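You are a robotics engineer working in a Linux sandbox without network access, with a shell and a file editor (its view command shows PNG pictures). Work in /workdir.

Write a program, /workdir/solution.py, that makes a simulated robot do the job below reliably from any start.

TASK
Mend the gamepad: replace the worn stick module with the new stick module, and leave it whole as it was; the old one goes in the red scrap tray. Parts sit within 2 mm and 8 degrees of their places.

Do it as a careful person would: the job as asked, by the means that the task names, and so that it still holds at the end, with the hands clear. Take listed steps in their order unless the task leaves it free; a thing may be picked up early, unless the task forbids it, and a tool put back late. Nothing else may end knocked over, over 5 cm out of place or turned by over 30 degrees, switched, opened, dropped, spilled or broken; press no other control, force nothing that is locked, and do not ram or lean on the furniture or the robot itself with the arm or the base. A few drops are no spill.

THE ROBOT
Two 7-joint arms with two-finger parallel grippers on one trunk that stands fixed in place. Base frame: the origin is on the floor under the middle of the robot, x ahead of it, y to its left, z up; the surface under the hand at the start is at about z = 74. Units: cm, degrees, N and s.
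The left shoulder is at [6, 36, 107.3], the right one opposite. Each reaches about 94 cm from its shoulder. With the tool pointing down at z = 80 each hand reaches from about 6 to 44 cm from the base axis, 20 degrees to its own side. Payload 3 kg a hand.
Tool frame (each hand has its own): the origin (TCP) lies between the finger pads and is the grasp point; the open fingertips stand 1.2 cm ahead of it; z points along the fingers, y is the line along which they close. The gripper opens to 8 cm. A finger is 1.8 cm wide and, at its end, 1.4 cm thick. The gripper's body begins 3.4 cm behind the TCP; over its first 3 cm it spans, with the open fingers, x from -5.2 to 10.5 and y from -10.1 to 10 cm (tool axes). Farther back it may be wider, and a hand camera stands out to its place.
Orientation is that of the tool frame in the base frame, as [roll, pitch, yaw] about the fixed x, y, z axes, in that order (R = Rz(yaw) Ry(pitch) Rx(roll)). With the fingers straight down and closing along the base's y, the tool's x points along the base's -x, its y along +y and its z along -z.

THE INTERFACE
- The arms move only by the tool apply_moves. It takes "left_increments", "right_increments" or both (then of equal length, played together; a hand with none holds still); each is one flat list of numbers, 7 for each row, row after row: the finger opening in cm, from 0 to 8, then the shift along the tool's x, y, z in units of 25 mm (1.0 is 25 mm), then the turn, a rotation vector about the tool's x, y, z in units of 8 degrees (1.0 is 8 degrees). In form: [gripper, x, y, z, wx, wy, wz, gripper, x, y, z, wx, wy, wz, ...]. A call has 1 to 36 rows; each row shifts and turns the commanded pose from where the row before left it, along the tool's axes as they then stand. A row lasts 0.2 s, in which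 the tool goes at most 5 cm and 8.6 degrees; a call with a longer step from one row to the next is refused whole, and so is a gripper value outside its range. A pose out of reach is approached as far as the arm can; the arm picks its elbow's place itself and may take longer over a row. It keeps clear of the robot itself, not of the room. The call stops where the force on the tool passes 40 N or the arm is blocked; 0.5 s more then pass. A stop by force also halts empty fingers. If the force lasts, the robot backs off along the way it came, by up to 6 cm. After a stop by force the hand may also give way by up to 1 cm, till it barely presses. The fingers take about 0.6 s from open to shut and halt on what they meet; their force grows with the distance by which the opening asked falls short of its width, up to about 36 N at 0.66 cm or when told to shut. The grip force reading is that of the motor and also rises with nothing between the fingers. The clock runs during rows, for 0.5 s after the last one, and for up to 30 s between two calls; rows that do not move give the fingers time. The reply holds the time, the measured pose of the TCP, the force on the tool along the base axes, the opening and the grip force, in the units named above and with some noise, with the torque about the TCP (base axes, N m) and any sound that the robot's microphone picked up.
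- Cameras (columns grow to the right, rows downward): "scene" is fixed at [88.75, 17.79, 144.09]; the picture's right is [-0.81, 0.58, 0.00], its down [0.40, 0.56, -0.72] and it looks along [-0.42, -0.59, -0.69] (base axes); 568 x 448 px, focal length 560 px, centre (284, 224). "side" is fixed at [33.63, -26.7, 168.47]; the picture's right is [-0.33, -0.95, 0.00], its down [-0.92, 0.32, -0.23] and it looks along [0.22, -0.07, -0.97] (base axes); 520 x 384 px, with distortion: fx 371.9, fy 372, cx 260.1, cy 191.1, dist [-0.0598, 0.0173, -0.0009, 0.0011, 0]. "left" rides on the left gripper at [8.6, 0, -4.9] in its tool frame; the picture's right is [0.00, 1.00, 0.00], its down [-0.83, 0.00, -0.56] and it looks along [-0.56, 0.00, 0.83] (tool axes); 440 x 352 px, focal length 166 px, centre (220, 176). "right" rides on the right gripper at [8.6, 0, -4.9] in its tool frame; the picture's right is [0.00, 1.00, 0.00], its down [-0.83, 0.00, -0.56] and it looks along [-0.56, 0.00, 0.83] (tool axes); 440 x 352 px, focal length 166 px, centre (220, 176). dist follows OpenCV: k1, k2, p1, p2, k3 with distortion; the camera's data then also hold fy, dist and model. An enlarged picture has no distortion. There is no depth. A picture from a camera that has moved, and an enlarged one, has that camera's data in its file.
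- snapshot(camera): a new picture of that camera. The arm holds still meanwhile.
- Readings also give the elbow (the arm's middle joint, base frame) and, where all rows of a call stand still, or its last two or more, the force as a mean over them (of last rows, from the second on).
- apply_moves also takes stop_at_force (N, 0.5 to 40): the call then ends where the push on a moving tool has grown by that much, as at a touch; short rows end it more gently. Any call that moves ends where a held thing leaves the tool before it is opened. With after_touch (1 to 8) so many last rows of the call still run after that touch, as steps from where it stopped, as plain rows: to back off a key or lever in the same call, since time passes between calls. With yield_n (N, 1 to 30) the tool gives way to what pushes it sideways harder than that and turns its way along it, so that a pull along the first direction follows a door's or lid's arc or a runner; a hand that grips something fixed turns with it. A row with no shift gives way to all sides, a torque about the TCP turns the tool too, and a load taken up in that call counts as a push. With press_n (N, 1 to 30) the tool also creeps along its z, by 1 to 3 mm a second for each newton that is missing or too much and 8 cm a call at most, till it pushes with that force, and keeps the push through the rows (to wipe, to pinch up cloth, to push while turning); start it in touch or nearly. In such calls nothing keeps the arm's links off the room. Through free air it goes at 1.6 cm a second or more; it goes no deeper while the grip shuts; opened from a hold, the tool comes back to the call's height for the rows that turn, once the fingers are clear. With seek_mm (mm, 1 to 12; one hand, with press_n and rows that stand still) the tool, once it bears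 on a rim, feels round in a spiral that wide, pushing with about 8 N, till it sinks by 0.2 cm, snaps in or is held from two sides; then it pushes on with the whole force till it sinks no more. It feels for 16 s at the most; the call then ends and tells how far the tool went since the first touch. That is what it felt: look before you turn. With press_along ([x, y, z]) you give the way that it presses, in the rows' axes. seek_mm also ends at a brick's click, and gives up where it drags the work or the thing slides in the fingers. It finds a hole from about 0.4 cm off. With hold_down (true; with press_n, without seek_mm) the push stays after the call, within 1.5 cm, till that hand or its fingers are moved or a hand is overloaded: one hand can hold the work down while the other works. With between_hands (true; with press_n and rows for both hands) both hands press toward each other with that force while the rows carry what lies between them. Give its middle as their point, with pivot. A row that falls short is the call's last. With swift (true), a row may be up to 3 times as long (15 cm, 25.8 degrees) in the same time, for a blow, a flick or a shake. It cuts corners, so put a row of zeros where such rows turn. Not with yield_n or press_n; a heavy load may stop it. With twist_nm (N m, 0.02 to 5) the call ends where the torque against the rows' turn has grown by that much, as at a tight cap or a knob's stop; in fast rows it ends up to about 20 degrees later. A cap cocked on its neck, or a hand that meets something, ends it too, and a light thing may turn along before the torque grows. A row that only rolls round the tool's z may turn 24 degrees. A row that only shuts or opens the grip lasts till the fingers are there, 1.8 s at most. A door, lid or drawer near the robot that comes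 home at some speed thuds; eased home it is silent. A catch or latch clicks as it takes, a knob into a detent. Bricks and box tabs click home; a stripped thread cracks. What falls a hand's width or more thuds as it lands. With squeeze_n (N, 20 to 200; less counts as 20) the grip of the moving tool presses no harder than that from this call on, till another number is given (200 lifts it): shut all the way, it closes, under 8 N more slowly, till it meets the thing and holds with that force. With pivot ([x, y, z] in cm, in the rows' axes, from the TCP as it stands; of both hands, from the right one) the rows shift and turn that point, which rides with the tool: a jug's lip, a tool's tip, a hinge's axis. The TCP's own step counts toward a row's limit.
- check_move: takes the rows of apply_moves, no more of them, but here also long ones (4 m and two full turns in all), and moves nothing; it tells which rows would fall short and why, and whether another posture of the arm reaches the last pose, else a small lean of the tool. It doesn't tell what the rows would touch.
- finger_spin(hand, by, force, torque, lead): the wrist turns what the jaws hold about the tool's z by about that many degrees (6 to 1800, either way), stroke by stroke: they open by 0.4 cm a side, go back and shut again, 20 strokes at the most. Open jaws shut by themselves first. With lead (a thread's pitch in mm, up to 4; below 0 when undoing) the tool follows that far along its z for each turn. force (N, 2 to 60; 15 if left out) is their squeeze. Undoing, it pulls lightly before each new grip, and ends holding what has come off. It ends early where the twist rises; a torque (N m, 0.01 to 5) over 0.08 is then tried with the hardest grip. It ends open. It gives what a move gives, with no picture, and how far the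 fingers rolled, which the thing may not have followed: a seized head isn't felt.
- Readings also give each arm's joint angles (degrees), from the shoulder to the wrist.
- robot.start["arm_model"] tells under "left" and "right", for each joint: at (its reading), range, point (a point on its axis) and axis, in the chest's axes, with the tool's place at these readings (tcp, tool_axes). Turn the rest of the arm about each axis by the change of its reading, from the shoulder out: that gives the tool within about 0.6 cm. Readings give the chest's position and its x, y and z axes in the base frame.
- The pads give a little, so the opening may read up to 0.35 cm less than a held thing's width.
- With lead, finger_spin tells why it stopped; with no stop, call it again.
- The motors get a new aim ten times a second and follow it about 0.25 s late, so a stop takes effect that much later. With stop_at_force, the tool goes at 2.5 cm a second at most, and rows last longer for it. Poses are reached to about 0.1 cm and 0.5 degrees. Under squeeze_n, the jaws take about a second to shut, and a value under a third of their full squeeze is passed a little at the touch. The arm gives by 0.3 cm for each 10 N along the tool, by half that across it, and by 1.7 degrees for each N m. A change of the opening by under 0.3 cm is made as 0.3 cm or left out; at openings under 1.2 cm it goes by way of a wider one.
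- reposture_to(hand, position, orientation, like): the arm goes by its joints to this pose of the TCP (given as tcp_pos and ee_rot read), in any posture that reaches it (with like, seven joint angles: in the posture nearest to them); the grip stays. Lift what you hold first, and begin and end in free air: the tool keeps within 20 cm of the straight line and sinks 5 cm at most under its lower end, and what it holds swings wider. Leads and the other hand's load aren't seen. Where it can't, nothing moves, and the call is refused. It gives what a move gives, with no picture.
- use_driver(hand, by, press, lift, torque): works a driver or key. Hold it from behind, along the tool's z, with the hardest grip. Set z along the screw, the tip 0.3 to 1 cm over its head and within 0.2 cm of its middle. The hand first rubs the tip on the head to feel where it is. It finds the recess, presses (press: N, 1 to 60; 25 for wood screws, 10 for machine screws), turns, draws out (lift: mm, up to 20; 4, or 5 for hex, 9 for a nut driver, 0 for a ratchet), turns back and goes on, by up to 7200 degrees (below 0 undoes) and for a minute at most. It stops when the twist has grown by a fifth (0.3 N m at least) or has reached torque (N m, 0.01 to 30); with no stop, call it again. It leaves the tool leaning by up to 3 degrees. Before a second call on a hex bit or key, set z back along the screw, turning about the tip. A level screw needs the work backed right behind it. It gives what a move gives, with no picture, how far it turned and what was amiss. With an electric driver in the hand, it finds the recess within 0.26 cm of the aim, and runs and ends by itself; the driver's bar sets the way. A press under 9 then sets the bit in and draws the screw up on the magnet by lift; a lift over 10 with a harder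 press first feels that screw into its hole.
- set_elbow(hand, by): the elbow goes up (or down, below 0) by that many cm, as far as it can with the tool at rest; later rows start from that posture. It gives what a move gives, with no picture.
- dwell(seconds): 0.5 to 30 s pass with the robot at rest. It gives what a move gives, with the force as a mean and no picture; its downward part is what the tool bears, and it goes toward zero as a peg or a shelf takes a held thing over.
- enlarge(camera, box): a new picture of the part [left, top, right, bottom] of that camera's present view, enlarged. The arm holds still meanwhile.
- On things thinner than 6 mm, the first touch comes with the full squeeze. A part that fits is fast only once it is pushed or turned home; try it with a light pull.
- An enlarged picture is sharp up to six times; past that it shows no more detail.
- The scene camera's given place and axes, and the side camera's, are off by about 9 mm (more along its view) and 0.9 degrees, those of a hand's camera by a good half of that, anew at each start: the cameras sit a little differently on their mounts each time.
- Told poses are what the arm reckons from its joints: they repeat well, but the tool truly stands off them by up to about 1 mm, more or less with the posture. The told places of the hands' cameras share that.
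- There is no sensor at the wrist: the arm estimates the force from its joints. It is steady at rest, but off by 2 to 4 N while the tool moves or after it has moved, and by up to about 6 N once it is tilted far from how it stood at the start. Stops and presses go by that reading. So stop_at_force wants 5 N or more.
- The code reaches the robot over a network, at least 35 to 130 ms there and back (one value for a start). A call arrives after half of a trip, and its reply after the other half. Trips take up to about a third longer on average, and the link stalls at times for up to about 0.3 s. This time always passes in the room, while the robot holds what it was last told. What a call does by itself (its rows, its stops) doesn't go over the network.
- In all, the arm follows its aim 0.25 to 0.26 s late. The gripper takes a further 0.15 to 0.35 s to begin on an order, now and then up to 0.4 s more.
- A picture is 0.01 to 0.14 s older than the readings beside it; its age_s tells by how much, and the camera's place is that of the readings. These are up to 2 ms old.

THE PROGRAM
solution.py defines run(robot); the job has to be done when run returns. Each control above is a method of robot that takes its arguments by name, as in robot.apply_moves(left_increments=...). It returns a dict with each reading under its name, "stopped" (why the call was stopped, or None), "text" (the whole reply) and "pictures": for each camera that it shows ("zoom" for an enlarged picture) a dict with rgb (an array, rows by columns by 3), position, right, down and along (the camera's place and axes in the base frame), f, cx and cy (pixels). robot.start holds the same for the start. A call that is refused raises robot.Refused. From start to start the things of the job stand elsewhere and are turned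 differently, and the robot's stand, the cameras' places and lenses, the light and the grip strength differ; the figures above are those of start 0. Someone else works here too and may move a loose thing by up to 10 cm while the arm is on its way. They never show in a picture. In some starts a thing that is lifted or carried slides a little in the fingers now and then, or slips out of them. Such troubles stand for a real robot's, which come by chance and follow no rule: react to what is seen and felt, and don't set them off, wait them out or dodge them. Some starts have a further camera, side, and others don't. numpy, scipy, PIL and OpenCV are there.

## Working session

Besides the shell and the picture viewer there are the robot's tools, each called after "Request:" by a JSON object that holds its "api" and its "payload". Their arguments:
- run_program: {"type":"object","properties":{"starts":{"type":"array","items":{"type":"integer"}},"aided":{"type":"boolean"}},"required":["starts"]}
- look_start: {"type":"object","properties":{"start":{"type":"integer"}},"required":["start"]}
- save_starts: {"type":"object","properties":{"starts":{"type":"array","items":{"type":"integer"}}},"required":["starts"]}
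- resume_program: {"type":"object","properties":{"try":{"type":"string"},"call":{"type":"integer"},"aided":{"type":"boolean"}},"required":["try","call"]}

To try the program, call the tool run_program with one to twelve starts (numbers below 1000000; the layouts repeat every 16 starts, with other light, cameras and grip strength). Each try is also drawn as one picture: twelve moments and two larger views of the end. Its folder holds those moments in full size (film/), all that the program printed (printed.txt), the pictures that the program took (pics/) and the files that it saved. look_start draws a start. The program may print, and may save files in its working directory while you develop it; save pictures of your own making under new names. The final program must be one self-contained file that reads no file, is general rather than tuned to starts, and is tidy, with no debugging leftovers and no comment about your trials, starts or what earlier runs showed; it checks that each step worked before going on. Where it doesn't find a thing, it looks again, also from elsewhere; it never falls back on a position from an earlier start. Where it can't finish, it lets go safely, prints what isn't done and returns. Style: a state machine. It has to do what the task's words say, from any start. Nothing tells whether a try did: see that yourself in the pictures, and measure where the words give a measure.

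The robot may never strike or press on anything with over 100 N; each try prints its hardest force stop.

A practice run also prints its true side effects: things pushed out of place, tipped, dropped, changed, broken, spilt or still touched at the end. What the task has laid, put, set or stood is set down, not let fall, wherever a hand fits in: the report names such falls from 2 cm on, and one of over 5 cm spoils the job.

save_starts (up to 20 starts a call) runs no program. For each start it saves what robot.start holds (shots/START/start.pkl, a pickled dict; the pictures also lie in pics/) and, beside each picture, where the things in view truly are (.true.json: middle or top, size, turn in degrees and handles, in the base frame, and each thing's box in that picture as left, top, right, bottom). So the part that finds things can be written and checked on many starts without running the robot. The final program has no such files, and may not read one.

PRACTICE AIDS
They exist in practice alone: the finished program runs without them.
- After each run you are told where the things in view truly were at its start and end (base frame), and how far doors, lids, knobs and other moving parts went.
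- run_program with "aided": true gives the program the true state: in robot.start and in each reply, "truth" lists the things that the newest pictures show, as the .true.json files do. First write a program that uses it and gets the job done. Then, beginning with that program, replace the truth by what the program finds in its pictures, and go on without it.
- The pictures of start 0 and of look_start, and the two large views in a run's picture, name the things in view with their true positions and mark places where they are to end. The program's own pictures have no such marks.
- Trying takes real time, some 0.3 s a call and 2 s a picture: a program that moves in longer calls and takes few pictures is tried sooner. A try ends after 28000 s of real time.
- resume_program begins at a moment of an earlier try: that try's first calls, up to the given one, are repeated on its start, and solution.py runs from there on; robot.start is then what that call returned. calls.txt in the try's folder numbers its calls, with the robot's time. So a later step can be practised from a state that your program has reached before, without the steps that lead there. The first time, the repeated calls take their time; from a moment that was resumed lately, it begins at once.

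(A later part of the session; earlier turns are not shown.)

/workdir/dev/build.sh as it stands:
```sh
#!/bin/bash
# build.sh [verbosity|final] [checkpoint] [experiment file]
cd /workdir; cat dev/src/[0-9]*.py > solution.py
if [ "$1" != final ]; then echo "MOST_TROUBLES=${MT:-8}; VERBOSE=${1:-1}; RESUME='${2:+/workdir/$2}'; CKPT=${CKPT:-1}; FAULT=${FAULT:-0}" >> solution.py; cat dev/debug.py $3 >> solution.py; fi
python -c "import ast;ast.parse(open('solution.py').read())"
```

Request:
{"api": "resume_program", "payload": {"try": "076_start1001", "call": 495, "aided": true}}

```text
start 1001: the program ran to its end; ended at 915 s after 161 calls; force stops 0; side effects: gp plate is still touched; picture: runs/104_start1001/film.png
truly, at the start (base frame, cm): gamepad shell middle [53.7, -44.4, 75.9], turned -80.0 degrees; stick module middle [63.0, -28.7, 76.0], turned -98.0 degrees; faceplate middle [55.6, -44.0, 76.8], turned -80.0 degrees; thumb cap middle [54.4, -42.3, 78.1], turned -80.0 degrees; thumb cap middle [55.1, -46.0, 78.1], turned -80.0 degrees; direction disc middle [55.4, -39.2, 77.7], turned -80.0 degrees; red scrap tray top [48.2, -21.3, 74.4], turned -87.0 degrees; wiring chart middle [79.4, 11.5, 92.8], turned -90.0 degrees; blue plug middle [47.4, -2.6, 74.6], turned -90.0 degrees; orange plug middle [47.4, 3.6, 74.5], turned -90.0 degrees; blue plug middle [47.5, -7.4, 74.6], turned -90.0 degrees; orange plug middle [47.4, 8.4, 74.5], turned -90.0 degrees; green plug middle [47.7, 14.6, 74.6], turned -90.0 degrees; blue lead middle [36.2, -5.0, 74.3]; red scrap tray middle [48.2, -21.3, 75.0], turned 93.0 degrees; orange lead middle [36.2, 6.0, 74.3]
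truly, at the end (base frame, cm): gamepad shell middle [49.4, -40.9, 75.9], turned -93.0 degrees; stick module middle [50.6, -39.0, 76.8], turned -92.0 degrees; faceplate middle [36.9, -23.3, 75.9], turned -59.0 degrees; thumb cap middle [41.3, -40.6, 74.9], turned -108.0 degrees; thumb cap middle [59.2, -50.3, 74.9], turned -92.0 degrees; direction disc middle [62.4, -43.8, 74.4], turned 177.0 degrees; worn stick module middle [48.3, -21.2, 75.8], turned -123.0 degrees; red scrap tray top [48.2, -21.3, 74.4], turned -87.0 degrees; red scrap tray middle [48.2, -21.3, 75.0], turned 93.0 degrees; blue lead middle [36.2, -5.0, 74.3]; blue plug middle [47.5, -7.4, 74.6], turned -90.0 degrees; blue plug middle [47.4, -2.6, 74.6], turned -90.0 degrees; pink parts holder middle [63.0, -28.7, 74.5], turned -98.0 degrees; orange plug middle [47.4, 3.6, 74.5], turned -90.0 degrees; orange lead middle [36.2, 6.0, 74.3]; lens brush middle [37.0, 39.0, 78.4], turned -90.0 degrees
#520      T faceplate [42.7, -46.4, 76.1] -55.0 27 [73.9, 78.4]
#520      T thumb cap [41.3, -40.7, 74.9] -107.0 0 [74.0, 75.7]
#520      T thumb cap [59.2, -50.3, 74.9] -92.0 0 [74.0, 75.7]
end; elbow gap 21
```

```bash
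cd /workdir && FAULT=0.04 MT=12 dev/build.sh 2
```

```text
(no output)
```

Request:
{"api": "run_program", "payload": {"starts": [104,105,106,107,108,109,110,111,112,113,114,115], "aided": true}}

```text
start 104: the program ran to its end; ended at 985 s after 698 calls; force stops 0; side effects: none; picture: runs/105_start104/film.png
truly, at the start (base frame, cm): gamepad shell middle [60.9, -33.0, 75.9], turned -85.0 degrees; stick module middle [66.6, -17.9, 76.0], turned -88.0 degrees; faceplate middle [62.9, -32.8, 76.8], turned -85.0 degrees; thumb cap middle [61.8, -31.0, 78.1], turned -85.0 degrees; thumb cap middle [62.1, -34.8, 78.1], turned -85.0 degrees; direction disc middle [63.1, -28.0, 77.7], turned -85.0 degrees; red scrap tray top [60.0, -9.5, 74.4], turned 90.0 degrees; blue plug middle [62.4, 2.6, 74.6], turned -90.0 degrees; blue plug middle [62.4, 7.4, 74.6], turned -90.0 degrees; red scrap tray middle [60.0, -9.5, 75.0], turned -90.0 degrees; blue lead middle [51.2, 5.0, 74.3]; orange plug middle [62.4, 13.6, 74.5], turned -90.0 degrees; pink parts holder middle [66.6, -17.9, 74.5], turned -88.0 degrees; orange plug middle [62.4, 18.4, 74.5], turned -90.0 degrees; orange lead middle [51.2, 16.0, 74.3]; green plug middle [62.7, 24.6, 74.6], turned -90.0 degrees
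truly, at the end (base frame, cm): gamepad shell middle [61.2, -33.3, 75.9], turned -87.0 degrees; stick module middle [62.2, -31.3, 76.8], turned -87.0 degrees; faceplate middle [63.2, -33.2, 76.8], turned -87.0 degrees; thumb cap middle [62.2, -31.3, 78.1], turned -87.0 degrees; thumb cap middle [62.4, -35.1, 78.1], turned -86.0 degrees; direction disc middle [63.5, -28.4, 77.7], turned 51.0 degrees; worn stick module middle [60.2, -9.4, 75.8], turned -116.0 degrees; red scrap tray top [60.0, -9.5, 74.4], turned 90.0 degrees; gamepad leaflet middle [87.2, -30.0, 87.3], turned -87.0 degrees; pink parts holder middle [66.6, -17.9, 74.5], turned -88.0 degrees; red scrap tray middle [60.0, -9.5, 75.0], turned -90.0 degrees; green lead middle [51.2, 27.0, 74.3]; lens brush middle [52.0, 49.0, 78.4], turned -90.0 degrees; orange lead middle [51.2, 16.0, 74.3]; blue plug middle [62.4, 2.6, 74.6], turned -90.0 degrees
#82 FAULT right cap (62.18 -34.73 79.55 y-85.4 t0.5) pad (62.89 -32.81 74.03 y-85.4 t0.0)
#84 park: the right cap has slipped
#84 LOST right cap (59.30 -19.73 79.55 y-85.6 t0.5) pad (62.89 -32.81 74.03 y-85.4 t0.0)
#192 FAULT direction disc (63.13 -27.93 78.64 y-85.6 t0.7) pad (62.87 -32.81 74.03 y-85.7 t0.0)
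#194 park: the direction disc has slipped
#194 LOST direction disc (53.64 -18.42 78.66 y-85.8 t0.2) pad (62.87 -32.81 74.03 y-85.7 t0.0)
#424 fit: the faceplate has slipped
#424 LOST faceplate (47.75 -32.94 78.99 y-85.5 t0.2) pad (63.04 -32.77 74.03 y-86.5 t0.0)
end; elbow gap 17; cpu 40

start 105: the program ran to its end; ended at 1210 s after 865 calls; force stops 0; side effects: none; picture: runs/105_start105/film.png
truly, at the start (base frame, cm): gamepad shell middle [53.7, -44.4, 75.9], turned -80.0 degrees; stick module middle [63.0, -28.7, 76.0], turned -98.0 degrees; faceplate middle [55.6, -44.0, 76.8], turned -80.0 degrees; thumb cap middle [54.4, -42.3, 78.1], turned -80.0 degrees; thumb cap middle [55.1, -46.0, 78.1], turned -80.0 degrees; direction disc middle [55.4, -39.2, 77.7], turned -80.0 degrees; red scrap tray top [48.2, -21.3, 74.4], turned -87.0 degrees; blue plug middle [47.5, -7.4, 74.6], turned -90.0 degrees; blue plug middle [47.4, -2.6, 74.6], turned -90.0 degrees; orange plug middle [47.4, 3.6, 74.5], turned -90.0 degrees; blue lead middle [36.2, -5.0, 74.3]; orange plug middle [47.4, 8.4, 74.5], turned -90.0 degrees; red scrap tray middle [48.2, -21.3, 75.0], turned 93.0 degrees; orange lead middle [36.2, 6.0, 74.3]; green plug middle [47.7, 14.6, 74.6], turned -90.0 degrees; green plug middle [47.7, 19.4, 74.6], turned -90.0 degrees
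truly, at the end (base frame, cm): gamepad shell middle [53.7, -44.6, 75.9], turned -81.0 degrees; stick module middle [54.5, -42.6, 76.8], turned -81.0 degrees; faceplate middle [55.7, -44.3, 76.8], turned -81.0 degrees; thumb cap middle [54.5, -42.6, 78.1], turned -68.0 degrees; thumb cap middle [55.1, -46.3, 78.1], turned -86.0 degrees; direction disc middle [55.5, -39.5, 77.7], turned -154.0 degrees; worn stick module middle [48.1, -21.2, 75.8], turned -124.0 degrees; red scrap tray top [48.2, -21.3, 74.4], turned -87.0 degrees; gamepad leaflet middle [79.5, -37.0, 87.3], turned -91.0 degrees; pink parts holder middle [63.0, -28.7, 74.5], turned -98.0 degrees; lens brush middle [37.0, 39.0, 78.4], turned -90.0 degrees; small spray bottle middle [44.0, 39.5, 79.3], turned -90.0 degrees; red scrap tray middle [48.2, -21.3, 75.0], turned 93.0 degrees; green lead middle [36.2, 17.0, 74.3]; green plug middle [47.7, 19.4, 74.6], turned -90.0 degrees; green plug middle [47.7, 14.6, 74.6], turned -90.0 degrees
#200 park: the direction disc has slipped
#200 LOST direction disc (57.79 -21.37 78.56 y-137.0 t0.1) pad (51.09 -41.01 74.00 y-92.1 t0.0)
#593 take_up: the left cap has been moved
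#625 FAULT left cap (50.36 -39.38 78.58 y-92.6 t0.3) pad (51.16 -41.29 74.00 y-92.7 t0.0)
#627 fit: the left cap has slipped
#627 LOST left cap (50.35 -39.34 78.62 y-93.1 t0.2) pad (51.16 -41.29 74.00 y-92.7 t0.0)
end; elbow gap 24; cpu 52

start 106: the program ran to its end; ended at 1141 s after 800 calls; force stops 0; side effects: none; picture: runs/105_start106/film.png
truly, at the start (base frame, cm): gamepad shell middle [69.0, -42.3, 75.9], turned -21.0 degrees; stick module middle [78.5, -17.3, 76.0], turned -90.0 degrees; faceplate middle [69.7, -40.5, 76.8], turned -21.0 degrees; thumb cap middle [67.6, -40.6, 78.1], turned -21.0 degrees; thumb cap middle [71.2, -42.0, 78.1], turned -21.0 degrees; direction disc middle [65.4, -38.2, 77.7], turned -21.0 degrees; red scrap tray top [65.0, -14.5, 74.4], turned 90.0 degrees; blue lead middle [56.2, 0.0, 74.3]; orange lead middle [56.2, 11.0, 74.3]; red scrap tray middle [65.0, -14.5, 75.0], turned -90.0 degrees; blue plug middle [67.4, -2.4, 74.6], turned -90.0 degrees; blue plug middle [67.4, 2.4, 74.6], turned -90.0 degrees; orange plug middle [67.4, 8.6, 74.5], turned -90.0 degrees; green lead middle [56.2, 22.0, 74.3]; orange plug middle [67.4, 13.4, 74.5], turned -90.0 degrees
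truly, at the end (base frame, cm): gamepad shell middle [68.8, -42.2, 75.9], turned -21.0 degrees; stick module middle [67.4, -40.5, 76.8], turned -21.0 degrees; faceplate middle [69.5, -40.3, 76.8], turned -21.0 degrees; thumb cap middle [67.4, -40.5, 78.1], turned -20.0 degrees; thumb cap middle [70.9, -41.8, 78.1], turned -55.0 degrees; direction disc middle [65.2, -38.1, 77.7], turned -22.0 degrees; worn stick module middle [65.0, -14.3, 75.8], turned -123.0 degrees; red scrap tray top [65.0, -14.5, 74.4], turned 90.0 degrees; pink parts holder middle [78.5, -17.3, 74.5], turned -90.0 degrees; red scrap tray middle [65.0, -14.5, 75.0], turned -90.0 degrees; gamepad leaflet middle [101.8, -33.1, 87.3], turned -85.0 degrees; lens brush middle [57.0, 44.0, 78.4], turned -90.0 degrees; green lead middle [56.2, 22.0, 74.3]
#109 FAULT right cap (61.20 -34.73 78.26 y-92.4 t0.1) pad (62.18 -32.88 73.99 y-92.4 t0.0)
#111 take_off: the right cap has slipped
#111 LOST right cap (61.19 -34.73 78.99 y-92.4 t0.1) pad (62.18 -32.88 73.99 y-92.4 t0.0)
#475 FAULT faceplate (61.85 -32.59 78.59 y-92.8 t0.6) pad (61.87 -32.61 73.99 y-92.9 t0.0)
#477 fit: the faceplate has slipped
#477 LOST faceplate (61.82 -32.63 78.58 y-92.8 t0.2) pad (61.87 -32.61 73.99 y-92.9 t0.0)
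#708 take_up: the right cap has been moved
end; elbow gap 20; cpu 50

start 107: the program ran to its end; ended at 854 s after 607 calls; force stops 0; side effects: none; picture: runs/105_start107/film.png
truly, at the start (base frame, cm): gamepad shell middle [62.6, -32.9, 75.9], turned -39.0 degrees; stick module middle [65.4, -15.4, 76.0], turned -74.0 degrees; faceplate middle [63.9, -31.4, 76.8], turned -39.0 degrees; thumb cap middle [61.9, -30.8, 78.1], turned -39.0 degrees; thumb cap middle [64.8, -33.3, 78.1], turned -39.0 degrees; direction disc middle [60.6, -27.8, 77.7], turned -39.0 degrees; red scrap tray top [53.2, -14.4, 74.4], turned 83.0 degrees; blue plug middle [57.4, 2.6, 74.6], turned -90.0 degrees; blue plug middle [57.4, 7.4, 74.6], turned -90.0 degrees; pink parts holder middle [65.4, -15.4, 74.5], turned -74.0 degrees; orange plug middle [57.4, 13.6, 74.5], turned -90.0 degrees; red scrap tray middle [53.2, -14.4, 75.0], turned -97.0 degrees; blue lead middle [46.2, 5.0, 74.3]; orange plug middle [57.4, 18.4, 74.5], turned -90.0 degrees; orange lead middle [46.2, 16.0, 74.3]; wiring chart middle [89.4, 21.5, 92.8], turned -90.0 degrees
truly, at the end (base frame, cm): gamepad shell middle [62.5, -33.2, 75.9], turned -39.0 degrees; stick module middle [61.7, -31.2, 76.8], turned -39.0 degrees; faceplate middle [63.7, -31.7, 76.8], turned -39.0 degrees; thumb cap middle [61.7, -31.2, 78.1], turned -39.0 degrees; thumb cap middle [64.6, -33.6, 78.1], turned -39.0 degrees; direction disc middle [60.4, -28.2, 77.7], turned -40.0 degrees; worn stick module middle [53.1, -14.4, 75.8], turned -93.0 degrees; red scrap tray top [53.2, -14.4, 74.4], turned 83.0 degrees; pink parts holder middle [65.4, -15.4, 74.5], turned -74.0 degrees; red scrap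 tray middle [53.2, -14.4, 75.0], turned -97.0 degrees; gamepad leaflet middle [90.0, -23.4, 87.3], turned -96.0 degrees; green lead middle [46.2, 27.0, 74.3]; lens brush middle [47.0, 49.0, 78.4], turned -90.0 degrees; orange lead middle [46.2, 16.0, 74.3]; small spray bottle middle [54.0, 49.5, 79.3], turned -90.0 degrees; green plug middle [57.7, 29.4, 74.6], turned -90.0 degrees
#349 fit: the new module has shifted in the fingers
end; elbow gap 16; cpu 35

start 108: the program ran to its end; ended at 1381 s after 1194 calls; force stops 0; side effects: none; picture: runs/105_start108/film.png
truly, at the start (base frame, cm): gamepad shell middle [59.3, -24.1, 75.9], turned -97.0 degrees; stick module middle [48.1, -5.4, 76.0], turned -119.0 degrees; faceplate middle [61.3, -24.3, 76.8], turned -97.0 degrees; thumb cap middle [60.6, -22.3, 78.1], turned -97.0 degrees; thumb cap middle [60.2, -26.1, 78.1], turned -97.0 degrees; direction disc middle [62.4, -19.6, 77.7], turned -97.0 degrees; red scrap tray top [42.9, -28.2, 74.4], turned -121.0 degrees; red scrap tray middle [42.9, -28.2, 75.0], turned 59.0 degrees; wiring chart middle [79.4, 21.5, 92.8], turned -90.0 degrees; blue plug middle [47.4, 2.6, 74.6], turned -90.0 degrees; pink parts holder middle [48.1, -5.4, 74.5], turned -119.0 degrees; blue plug middle [47.4, 7.4, 74.6], turned -90.0 degrees; orange plug middle [47.4, 13.6, 74.5], turned -90.0 degrees; orange plug middle [47.4, 18.4, 74.5], turned -90.0 degrees; gamepad leaflet middle [80.2, -29.0, 87.3], turned -91.0 degrees; green plug middle [47.7, 24.6, 74.6], turned -90.0 degrees
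truly, at the end (base frame, cm): gamepad shell middle [53.2, -27.4, 75.9], turned -92.0 degrees; stick module middle [48.1, -5.4, 76.0], turned -119.0 degrees; stick module middle [54.3, -29.4, 76.8], turned -92.0 degrees; faceplate middle [61.5, -41.1, 74.6], turned 179.0 degrees; thumb cap middle [54.4, -15.0, 74.9], turned -92.0 degrees; thumb cap middle [60.4, -15.8, 74.9], turned -92.0 degrees; direction disc middle [45.6, -15.1, 74.4], turned -47.0 degrees; worn stick module middle [49.9, -26.9, 75.4], turned -82.0 degrees; red scrap tray top [42.9, -28.2, 74.4], turned -121.0 degrees; pink parts holder middle [48.1, -5.4, 74.5], turned -119.0 degrees; green lead middle [36.2, 27.0, 74.3]; blue plug middle [47.4, 2.6, 74.6], turned -90.0 degrees; lens brush middle [37.0, 49.0, 78.4], turned -90.0 degrees; orange lead middle [36.2, 16.0, 74.3]; blue plug middle [47.4, 7.4, 74.6], turned -90.0 degrees; green plug middle [47.7, 29.4, 74.6], turned -90.0 degrees
#309 FAULT worn module (54.36 -25.59 77.44 y-91.8 t0.1) pad (55.30 -27.48 74.06 y-91.7 t0.0)
#311 scrap: the worn module has slipped
#311 LOST worn module (43.09 -28.33 77.48 y-91.5 t0.4) pad (55.30 -27.48 74.06 y-91.7 t0.0)
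#390 choose: the worn module is nowhere to be seen
#462 choose: the worn module is nowhere to be seen
#537 choose: the worn module is nowhere to be seen
#609 choose: the worn module is nowhere to be seen
#682 choose: the worn module is nowhere to be seen
#755 choose: the worn module is nowhere to be seen
#827 choose: the worn module is nowhere to be seen
#899 choose: the worn module is nowhere to be seen
#974 choose: the worn module is nowhere to be seen
#1049 choose: the worn module is nowhere to be seen
#1122 choose: the worn module is nowhere to be seen
#1193 choose: the worn module is nowhere to be seen
#1194 not done: the worn module is not in the tray
#1194 not done: the new module is not on the pad
#1194 not done: the right cap is not on the pad
#1194 not done: the left cap is not on the pad
#1194 not done: the direction disc is not on the pad
#1194 not done: the faceplate is not on the pad
#1194 not done: the gamepad is not back in its place
end; elbow gap 17; cpu 86

start 109: the program ran to its end; ended at 1124 s after 814 calls; force stops 0; side effects: none; picture: runs/105_start109/film.png
truly, at the start (base frame, cm): gamepad shell middle [42.2, -33.8, 75.9], turned -98.0 degrees; stick module middle [44.3, -15.0, 76.0], turned -115.0 degrees; faceplate middle [44.2, -34.0, 76.8], turned -98.0 degrees; thumb cap middle [43.5, -32.0, 78.1], turned -98.0 degrees; thumb cap middle [43.0, -35.8, 78.1], turned -98.0 degrees; direction disc middle [45.4, -29.3, 77.7], turned -98.0 degrees; red scrap tray top [57.4, -23.0, 74.4], turned 83.0 degrees; red scrap tray middle [57.4, -23.0, 75.0], turned -97.0 degrees; pink parts holder middle [44.3, -15.0, 74.5], turned -115.0 degrees; blue plug middle [47.4, 2.6, 74.6], turned -90.0 degrees; gamepad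 leaflet middle [77.9, -26.6, 87.3], turned -94.0 degrees; blue plug middle [47.4, 7.4, 74.6], turned -90.0 degrees; orange plug middle [47.4, 13.6, 74.5], turned -90.0 degrees; blue lead middle [36.2, 5.0, 74.3]; orange plug middle [47.4, 18.4, 74.5], turned -90.0 degrees; wiring chart middle [79.4, 21.5, 92.8], turned -90.0 degrees
truly, at the end (base frame, cm): gamepad shell middle [41.9, -33.6, 75.9], turned -97.0 degrees; stick module middle [43.2, -31.8, 76.8], turned -98.0 degrees; faceplate middle [43.8, -33.8, 76.8], turned -97.0 degrees; thumb cap middle [43.2, -31.8, 78.1], turned -81.0 degrees; thumb cap middle [42.7, -35.6, 78.1], turned -111.0 degrees; direction disc middle [45.0, -29.2, 77.7], turned -135.0 degrees; worn stick module middle [57.4, -23.0, 75.8], turned -98.0 degrees; red scrap tray top [57.4, -23.0, 74.4], turned 83.0 degrees; red scrap tray middle [57.4, -23.0, 75.0], turned -97.0 degrees; pink parts holder middle [44.3, -15.0, 74.5], turned -115.0 degrees; green lead middle [36.2, 27.0, 74.3]; lens brush middle [37.0, 49.0, 78.4], turned -90.0 degrees; orange lead middle [36.2, 16.0, 74.3]; green plug middle [47.7, 29.4, 74.6], turned -90.0 degrees; green plug middle [47.7, 24.6, 74.6], turned -90.0 degrees; small spray bottle middle [44.0, 49.5, 79.3], turned -90.0 degrees
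#379 FAULT faceplate (56.09 -37.19 74.02 y-97.8 t0.0) pad (43.91 -33.99 74.02 y-97.9 t0.0)
#381 take_up: the faceplate has slipped
#381 LOST faceplate (56.06 -37.20 75.00 y-97.8 t0.0) pad (43.91 -33.99 74.02 y-97.9 t0.0)
#490 FAULT direction disc (45.18 -29.30 78.23 y-98.1 t0.3) pad (43.92 -33.97 74.02 y-98.0 t0.0)
#492 fit: the direction disc has slipped
#492 LOST direction disc (45.14 -29.30 78.18 y-97.7 t0.3) pad (43.92 -33.97 74.02 y-98.0 t0.0)
#545 rescue: the direction disc has slipped
#545 LOST direction disc (55.62 -39.80 80.82 y-48.0 t0.2) pad (43.88 -33.99 74.02 y-98.0 t0.0)
#737 fit: the right cap has shifted in the fingers
end; elbow gap 16; cpu 45

start 110: the program ran to its end; ended at 1398 s after 1152 calls; force stops 0; side effects: none; picture: runs/105_start110/film.png
truly, at the start (base frame, cm): gamepad shell middle [72.4, -28.4, 75.9], turned -89.0 degrees; stick module middle [63.0, -12.0, 76.0], turned -93.0 degrees; faceplate middle [74.4, -28.4, 76.8], turned -89.0 degrees; thumb cap middle [73.4, -26.5, 78.1], turned -89.0 degrees; thumb cap middle [73.5, -30.3, 78.1], turned -89.0 degrees; direction disc middle [74.9, -23.6, 77.7], turned -89.0 degrees; red scrap tray top [56.4, -23.2, 74.4], turned 159.0 degrees; orange lead middle [46.2, 11.0, 74.3]; blue lead middle [46.2, 0.0, 74.3]; orange plug middle [57.4, 8.6, 74.5], turned -90.0 degrees; blue plug middle [57.4, 2.4, 74.6], turned -90.0 degrees; orange plug middle [57.4, 13.4, 74.5], turned -90.0 degrees; blue plug middle [57.4, -2.4, 74.6], turned -90.0 degrees; green plug middle [57.7, 19.6, 74.6], turned -90.0 degrees; green lead middle [46.2, 22.0, 74.3]; green plug middle [57.7, 24.4, 74.6], turned -90.0 degrees
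truly, at the end (base frame, cm): gamepad shell middle [52.9, -38.8, 75.9], turned -90.0 degrees; stick module middle [62.5, -25.4, 75.4], turned -90.0 degrees; stick module middle [54.0, -40.7, 76.8], turned -90.0 degrees; faceplate middle [65.3, -38.8, 74.6], turned -91.0 degrees; thumb cap middle [46.4, -26.3, 74.9], turned -90.0 degrees; thumb cap middle [39.2, -36.2, 74.9], turned -90.0 degrees; direction disc middle [65.9, -26.6, 74.4], turned -90.0 degrees; worn stick module middle [56.3, -23.2, 75.8], turned -91.0 degrees; red scrap tray top [56.4, -23.2, 74.4], turned 159.0 degrees; pink parts holder middle [63.0, -12.0, 74.5], turned -93.0 degrees; red scrap tray middle [56.4, -23.2, 75.0], turned -21.0 degrees; blue plug middle [57.4, -2.4, 74.6], turned -90.0 degrees; lens brush middle [47.0, 44.0, 78.4], turned -90.0 degrees; blue plug middle [57.4, 2.4, 74.6], turned -90.0 degrees; green lead middle [46.2, 22.0, 74.3]; blue lead middle [46.2, 0.0, 74.3]
#395 FAULT new module (70.29 -14.79 79.00 y-90.5 t0.0) pad (54.84 -38.76 74.02 y-90.4 t0.0)
#397 fit: the new module has slipped
#397 LOST new module (58.58 -30.58 79.04 y-90.4 t0.4) pad (54.84 -38.76 74.02 y-90.4 t0.0)
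#463 choose: the new module is nowhere to be seen
#525 choose: the new module is nowhere to be seen
#587 choose: the new module is nowhere to be seen
#651 choose: the new module is nowhere to be seen
#713 choose: the new module is nowhere to be seen
#775 choose: the new module is nowhere to be seen
#837 choose: the new module is nowhere to be seen
#899 choose: the new module is nowhere to be seen
#962 choose: the new module is nowhere to be seen
#1024 choose: the new module is nowhere to be seen
#1089 choose: the new module is nowhere to be seen
#1151 choose: the new module is nowhere to be seen
#1152 not done: the new module is not on the pad
#1152 not done: the right cap is not on the pad
#1152 not done: the left cap is not on the pad
#1152 not done: the direction disc is not on the pad
#1152 not done: the faceplate is not on the pad
#1152 not done: the gamepad is not back in its place
end; elbow gap 20; cpu 86

start 111: the program ran to its end; ended at 1266 s after 932 calls; force stops 0; side effects: none; picture: runs/105_start111/film.png
truly, at the start (base frame, cm): gamepad shell middle [51.7, -30.5, 75.9], turned -117.0 degrees; stick module middle [57.0, -14.7, 76.0], turned -91.0 degrees; faceplate middle [53.4, -31.4, 76.8], turned -117.0 degrees; thumb cap middle [53.5, -29.3, 78.1], turned -117.0 degrees; thumb cap middle [51.8, -32.7, 78.1], turned -117.0 degrees; direction disc middle [56.2, -27.5, 77.7], turned -117.0 degrees; red scrap tray top [45.0, -9.5, 74.4], turned 90.0 degrees; blue plug middle [47.4, 2.6, 74.6], turned -90.0 degrees; blue plug middle [47.4, 7.4, 74.6], turned -90.0 degrees; red scrap tray middle [45.0, -9.5, 75.0], turned -90.0 degrees; orange plug middle [47.4, 13.6, 74.5], turned -90.0 degrees; pink parts holder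 middle [57.0, -14.7, 74.5], turned -91.0 degrees; blue lead middle [36.2, 5.0, 74.3]; orange plug middle [47.4, 18.4, 74.5], turned -90.0 degrees; wiring chart middle [79.4, 21.5, 92.8], turned -90.0 degrees; orange lead middle [36.2, 16.0, 74.3]
truly, at the end (base frame, cm): gamepad shell middle [51.9, -30.4, 75.9], turned -118.0 degrees; stick module middle [53.7, -29.3, 76.8], turned -118.0 degrees; faceplate middle [53.6, -31.4, 76.8], turned -118.0 degrees; thumb cap middle [53.7, -29.3, 78.1], turned -118.0 degrees; thumb cap middle [51.9, -32.6, 78.1], turned 97.0 degrees; direction disc middle [56.4, -27.4, 77.7], turned -119.0 degrees; worn stick module middle [45.1, -9.4, 75.8], turned -122.0 degrees; red scrap tray top [45.0, -9.5, 74.4], turned 90.0 degrees; pink parts holder middle [57.0, -14.7, 74.5], turned -91.0 degrees; gamepad leaflet middle [81.3, -29.8, 87.3], turned -93.0 degrees; green lead middle [36.2, 27.0, 74.3]; red scrap tray middle [45.0, -9.5, 75.0], turned -90.0 degrees; lens brush middle [37.0, 49.0, 78.4], turned -90.0 degrees; orange lead middle [36.2, 16.0, 74.3]; green plug middle [47.7, 29.4, 74.6], turned -90.0 degrees; green plug middle [47.7, 24.6, 74.6], turned -90.0 degrees
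#123 park: the right cap has slipped
#123 LOST right cap (61.52 -33.47 75.53 y-47.3 t0.1) pad (53.43 -33.09 74.04 y-92.4 t0.0)
#719 FAULT right cap (39.60 -30.73 75.26 y-60.1 t0.0) pad (53.60 -33.20 74.04 y-93.0 t0.0)
#721 fit: the right cap has slipped
#721 LOST right cap (39.61 -30.74 78.98 y-60.1 t0.0) pad (53.60 -33.20 74.04 y-93.0 t0.0)
#796 FAULT right cap (39.60 -30.66 79.05 y-60.1 t0.0) pad (53.55 -33.25 74.04 y-93.1 t0.0)
#798 fit: the right cap has slipped
#798 LOST right cap (52.59 -35.15 78.98 y-92.8 t0.1) pad (53.55 -33.25 74.04 y-93.1 t0.0)
end; elbow gap 16; cpu 52

start 112: the program ran to its end; ended at 941 s after 691 calls; force stops 0; side effects: none; picture: runs/105_start112/film.png
truly, at the start (base frame, cm): gamepad shell middle [48.5, -26.6, 75.9], turned -104.0 degrees; stick module middle [60.9, -18.2, 76.0], turned -112.0 degrees; faceplate middle [50.5, -27.1, 76.8], turned -104.0 degrees; thumb cap middle [50.0, -25.0, 78.1], turned -104.0 degrees; thumb cap middle [49.1, -28.7, 78.1], turned -104.0 degrees; direction disc middle [52.2, -22.6, 77.7], turned -104.0 degrees; red scrap tray top [65.8, -31.8, 74.4], turned 56.0 degrees; blue plug middle [52.4, -2.4, 74.6], turned -90.0 degrees; blue plug middle [52.4, 2.4, 74.6], turned -90.0 degrees; blue lead middle [41.2, 0.0, 74.3]; pink parts holder middle [60.9, -18.2, 74.5], turned -112.0 degrees; orange plug middle [52.4, 8.6, 74.5], turned -90.0 degrees; orange plug middle [52.4, 13.4, 74.5], turned -90.0 degrees; orange lead middle [41.2, 11.0, 74.3]; green plug middle [52.7, 19.6, 74.6], turned -90.0 degrees; red scrap tray middle [65.8, -31.8, 75.0], turned -124.0 degrees
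truly, at the end (base frame, cm): gamepad shell middle [47.9, -26.7, 75.9], turned -104.0 degrees; stick module middle [49.4, -25.1, 76.8], turned -104.0 degrees; faceplate middle [49.9, -27.2, 76.8], turned -104.0 degrees; thumb cap middle [49.4, -25.1, 78.1], turned -104.0 degrees; thumb cap middle [48.5, -28.8, 78.1], turned -103.0 degrees; direction disc middle [51.6, -22.7, 77.7], turned -104.0 degrees; worn stick module middle [68.4, -31.7, 75.4], turned -178.0 degrees; red scrap tray top [65.9, -31.7, 74.4], turned 55.0 degrees; pink parts holder middle [60.9, -18.2, 74.5], turned -112.0 degrees; red scrap tray middle [65.9, -31.7, 75.0], turned -125.0 degrees; lens brush middle [42.0, 44.0, 78.4], turned -90.0 degrees; blue plug middle [52.4, -2.4, 74.6], turned -90.0 degrees; green lead middle [41.2, 22.0, 74.3]; small spray bottle middle [49.0, 44.5, 79.3], turned -90.0 degrees; gamepad leaflet middle [84.6, -31.9, 87.3], turned -94.0 degrees; blue lead middle [41.2, 0.0, 74.3]
#115 FAULT right cap (49.42 -30.43 78.24 y-91.9 t0.0) pad (50.43 -28.54 74.04 y-91.9 t0.0)
#117 take_off: the right cap has slipped
#117 LOST right cap (49.43 -30.44 79.07 y-91.9 t0.1) pad (50.43 -28.54 74.04 y-91.9 t0.0)
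#415 FAULT worn module (62.61 -30.94 77.47 y170.7 t0.4) pad (50.40 -28.67 74.04 y-92.3 t0.0)
#417 scrap: the worn module has slipped
#417 LOST worn module (65.76 -31.84 77.46 y147.6 t0.4) pad (50.40 -28.67 74.04 y-92.3 t0.0)
end; elbow gap 20; cpu 40

start 113: the program ran to its end; ended at 1231 s after 891 calls; force stops 0; side effects: none; picture: runs/105_start113/film.png
truly, at the start (base frame, cm): gamepad shell middle [57.9, -29.5, 75.9], turned -93.0 degrees; stick module middle [74.2, -14.2, 76.0], turned -85.0 degrees; faceplate middle [59.9, -29.6, 76.8], turned -93.0 degrees; thumb cap middle [59.1, -27.7, 78.1], turned -93.0 degrees; thumb cap middle [58.9, -31.4, 78.1], turned -93.0 degrees; direction disc middle [60.8, -24.8, 77.7], turned -93.0 degrees; red scrap tray top [55.0, -9.5, 74.4], turned 90.0 degrees; blue plug middle [57.4, 2.6, 74.6], turned -90.0 degrees; blue plug middle [57.4, 7.4, 74.6], turned -90.0 degrees; orange plug middle [57.4, 13.6, 74.5], turned -90.0 degrees; orange plug middle [57.4, 18.4, 74.5], turned -90.0 degrees; red scrap tray middle [55.0, -9.5, 75.0], turned -90.0 degrees; wiring chart middle [89.4, 21.5, 92.8], turned -90.0 degrees; blue lead middle [46.2, 5.0, 74.3]; pink parts holder middle [74.2, -14.2, 74.5], turned -85.0 degrees; green plug middle [57.7, 24.6, 74.6], turned -90.0 degrees
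truly, at the end (base frame, cm): gamepad shell middle [57.6, -29.2, 75.9], turned -94.0 degrees; stick module middle [58.8, -27.4, 76.8], turned -94.0 degrees; faceplate middle [59.6, -29.3, 76.8], turned -94.0 degrees; thumb cap middle [58.8, -27.4, 78.1], turned -26.0 degrees; thumb cap middle [58.5, -31.2, 78.1], turned -94.0 degrees; direction disc middle [60.5, -24.6, 77.7], turned -95.0 degrees; worn stick module middle [55.1, -9.5, 75.8], turned -124.0 degrees; red scrap tray top [55.0, -9.5, 74.4], turned 90.0 degrees; red scrap tray middle [55.0, -9.5, 75.0], turned -90.0 degrees; pink parts holder middle [74.2, -14.3, 74.5], turned -85.0 degrees; gamepad leaflet middle [90.8, -28.9, 87.3], turned -98.0 degrees; green lead middle [46.2, 27.0, 74.3]; lens brush middle [47.0, 49.0, 78.4], turned -90.0 degrees; orange lead middle [46.2, 16.0, 74.3]; blue plug middle [57.4, 2.6, 74.6], turned -90.0 degrees; small spray bottle middle [54.0, 49.5, 79.3], turned -90.0 degrees
#468 FAULT left cap (50.08 -29.04 79.10 y-93.1 t0.0) pad (59.62 -29.33 74.05 y-94.2 t0.0)
#470 fit: the left cap has slipped
#470 LOST left cap (58.92 -27.33 79.04 y-94.2 t0.2) pad (59.62 -29.33 74.05 y-94.2 t0.0)
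#693 FAULT left cap (58.86 -27.35 78.63 y-94.5 t0.3) pad (59.60 -29.34 74.05 y-94.2 t0.0)
#695 fit: the left cap has slipped
#695 LOST left cap (58.80 -27.35 78.64 y-94.0 t0.3) pad (59.60 -29.34 74.05 y-94.2 t0.0)
end; elbow gap 18; cpu 47

start 114: the program ran to its end; ended at 1025 s after 704 calls; force stops 0; side effects: none; picture: runs/105_start114/film.png
truly, at the start (base frame, cm): gamepad shell middle [60.4, -31.9, 75.9], turned -108.0 degrees; stick module middle [64.2, -17.3, 76.0], turned -109.0 degrees; faceplate middle [62.3, -32.5, 76.8], turned -108.0 degrees; thumb cap middle [62.1, -30.4, 78.1], turned -108.0 degrees; thumb cap middle [60.8, -34.0, 78.1], turned -108.0 degrees; direction disc middle [64.4, -28.1, 77.7], turned -108.0 degrees; red scrap tray top [52.0, -13.0, 74.4], turned 16.0 degrees; blue plug middle [52.4, 2.6, 74.6], turned -90.0 degrees; blue plug middle [52.4, 7.4, 74.6], turned -90.0 degrees; red scrap tray middle [52.0, -13.0, 75.0], turned -164.0 degrees; pink parts holder middle [64.2, -17.3, 74.5], turned -109.0 degrees; orange plug middle [52.4, 13.6, 74.5], turned -90.0 degrees; wiring chart middle [84.4, 21.5, 92.8], turned -90.0 degrees; blue lead middle [41.2, 5.0, 74.3]; orange plug middle [52.4, 18.4, 74.5], turned -90.0 degrees; orange lead middle [41.2, 16.0, 74.3]
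truly, at the end (base frame, cm): gamepad shell middle [60.1, -31.8, 75.9], turned -108.0 degrees; stick module middle [61.7, -30.4, 76.8], turned -109.0 degrees; faceplate middle [62.0, -32.4, 76.8], turned -108.0 degrees; thumb cap middle [61.7, -30.3, 78.1], turned -108.0 degrees; thumb cap middle [60.5, -34.0, 78.1], turned -163.0 degrees; direction disc middle [64.1, -28.1, 77.7], turned 116.0 degrees; worn stick module middle [52.0, -12.9, 75.8], turned -112.0 degrees; red scrap tray top [52.0, -13.0, 74.4], turned 16.0 degrees; pink parts holder middle [64.2, -17.3, 74.5], turned -109.0 degrees; gamepad leaflet middle [86.9, -27.4, 87.3], turned -94.0 degrees; red scrap tray middle [52.0, -13.0, 75.0], turned -164.0 degrees; green lead middle [41.2, 27.0, 74.3]; orange lead middle [41.2, 16.0, 74.3]; small spray bottle middle [49.0, 49.5, 79.3], turned -90.0 degrees; green plug middle [52.7, 29.4, 74.6], turned -90.0 degrees; green plug middle [52.7, 24.6, 74.6], turned -90.0 degrees
#80 FAULT right cap (60.87 -33.98 78.21 y-108.4 t0.1) pad (62.30 -32.48 74.05 y-108.4 t0.0)
#82 take_off: the right cap has slipped
#82 LOST right cap (60.81 -34.08 79.09 y-108.4 t0.1) pad (62.30 -32.48 74.05 y-108.4 t0.0)
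#252 FAULT direction disc (68.38 -22.96 79.13 y-152.9 t5.8) pad (62.27 -32.49 74.05 y-108.2 t0.0)
#254 park: the direction disc has slipped
#254 LOST direction disc (70.37 -19.69 79.19 y-177.5 t2.7) pad (62.27 -32.49 74.05 y-108.2 t0.0)
end; elbow gap 18; cpu 39

start 115: the program ran to its end; ended at 1197 s after 831 calls; force stops 0; side effects: none; picture: runs/105_start115/film.png
truly, at the start (base frame, cm): gamepad shell middle [67.4, -40.4, 75.9], turned -100.0 degrees; stick module middle [71.1, -18.0, 76.0], turned -96.0 degrees; faceplate middle [69.4, -40.7, 76.8], turned -100.0 degrees; thumb cap middle [68.8, -38.7, 78.1], turned -100.0 degrees; thumb cap middle [68.2, -42.4, 78.1], turned -100.0 degrees; direction disc middle [70.8, -36.1, 77.7], turned -100.0 degrees; red scrap tray top [59.5, -19.1, 74.4], turned -149.0 degrees; blue lead middle [51.2, 0.0, 74.3]; blue plug middle [62.4, -2.4, 74.6], turned -90.0 degrees; blue plug middle [62.4, 2.4, 74.6], turned -90.0 degrees; orange lead middle [51.2, 11.0, 74.3]; red scrap tray middle [59.5, -19.1, 75.0], turned 31.0 degrees; orange plug middle [62.4, 8.6, 74.5], turned -90.0 degrees; orange plug middle [62.4, 13.4, 74.5], turned -90.0 degrees; pink parts holder middle [71.1, -18.0, 74.5], turned -96.0 degrees; green lead middle [51.2, 22.0, 74.3]
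truly, at the end (base frame, cm): gamepad shell middle [56.1, -36.0, 75.9], turned -101.0 degrees; stick module middle [57.5, -34.3, 76.8], turned -100.0 degrees; stick module middle [56.8, -38.0, 76.8], turned -101.0 degrees; faceplate middle [58.0, -36.3, 76.8], turned -101.0 degrees; thumb cap middle [52.5, -23.5, 74.9], turned -98.0 degrees; thumb cap middle [47.1, -34.8, 74.9], turned -144.0 degrees; direction disc middle [50.0, -21.1, 74.4], turned -144.0 degrees; worn stick module middle [59.7, -19.2, 75.8], turned -99.0 degrees; red scrap tray top [59.5, -19.1, 74.4], turned -149.0 degrees; red scrap tray middle [59.5, -19.1, 75.0], turned 31.0 degrees; pink parts holder middle [71.1, -18.0, 74.5], turned -96.0 degrees; blue lead middle [51.2, 0.0, 74.3]; blue plug middle [62.4, -2.4, 74.6], turned -90.0 degrees; blue plug middle [62.4, 2.4, 74.6], turned -90.0 degrees; lens brush middle [52.0, 44.0, 78.4], turned -90.0 degrees; orange plug middle [62.4, 8.6, 74.5], turned -90.0 degrees
#115 take_off: the right cap did not come off
#193 take_off: the left cap did not come off
#393 FAULT worn module (57.06 -34.12 76.57 y-99.6 t0.1) pad (57.61 -36.11 74.14 y-99.5 t0.0)
#395 take_off: the worn module has slipped
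#395 LOST worn module (57.04 -34.13 77.10 y-99.5 t0.4) pad (57.61 -36.11 74.14 y-99.5 t0.0)
#617 take_up: the right hand was stopped in row 5 (right hand): the force on the tool changed by as much as was asked; the commanded pose now lies on the row's line,
#644 take_up: the right hand was stopped in row 6 (right hand): the force on the tool changed by as much as was asked; the commanded pose now lies on the row's line,
#668 take_up: the right hand was stopped in row 6 (right hand): the force on the tool changed by as much as was asked; the commanded pose now lies on the row's line,
#689 take_up: the right hand was stopped in row 5 (right hand): the force on the tool changed by as much as was asked; the commanded pose now lies on the row's line,
#713 take_up: the right hand was stopped in row 6 (right hand): the force on the tool changed by as much as was asked; the commanded pose now lies on the row's line,
#735 take_up: the right hand was stopped in row 5 (right hand): the force on the tool changed by as much as was asked; the commanded pose now lies on the row's line,
#760 take_up: the right hand was stopped in row 5 (right hand): the force on the tool changed by as much as was asked; the commanded pose now lies on the row's line,
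#785 take_up: the right hand was stopped in row 5 (right hand): the force on the tool changed by as much as was asked; the commanded pose now lies on the row's line,
#810 take_up: the right hand was stopped in row 5 (right hand): the force on the tool changed by as much as was asked; the commanded pose now lies on the row's line,
#830 take_up: the right hand was stopped in row 6 (right hand): the force on the tool changed by as much as was asked; the commanded pose now lies on the row's line,
#831 not done: the right cap is not on the pad
#831 not done: the left cap is not on the pad
#831 not done: the direction disc is not on the pad
#831 not done: the gamepad is not back in its place
end; elbow gap 20; cpu 46
```

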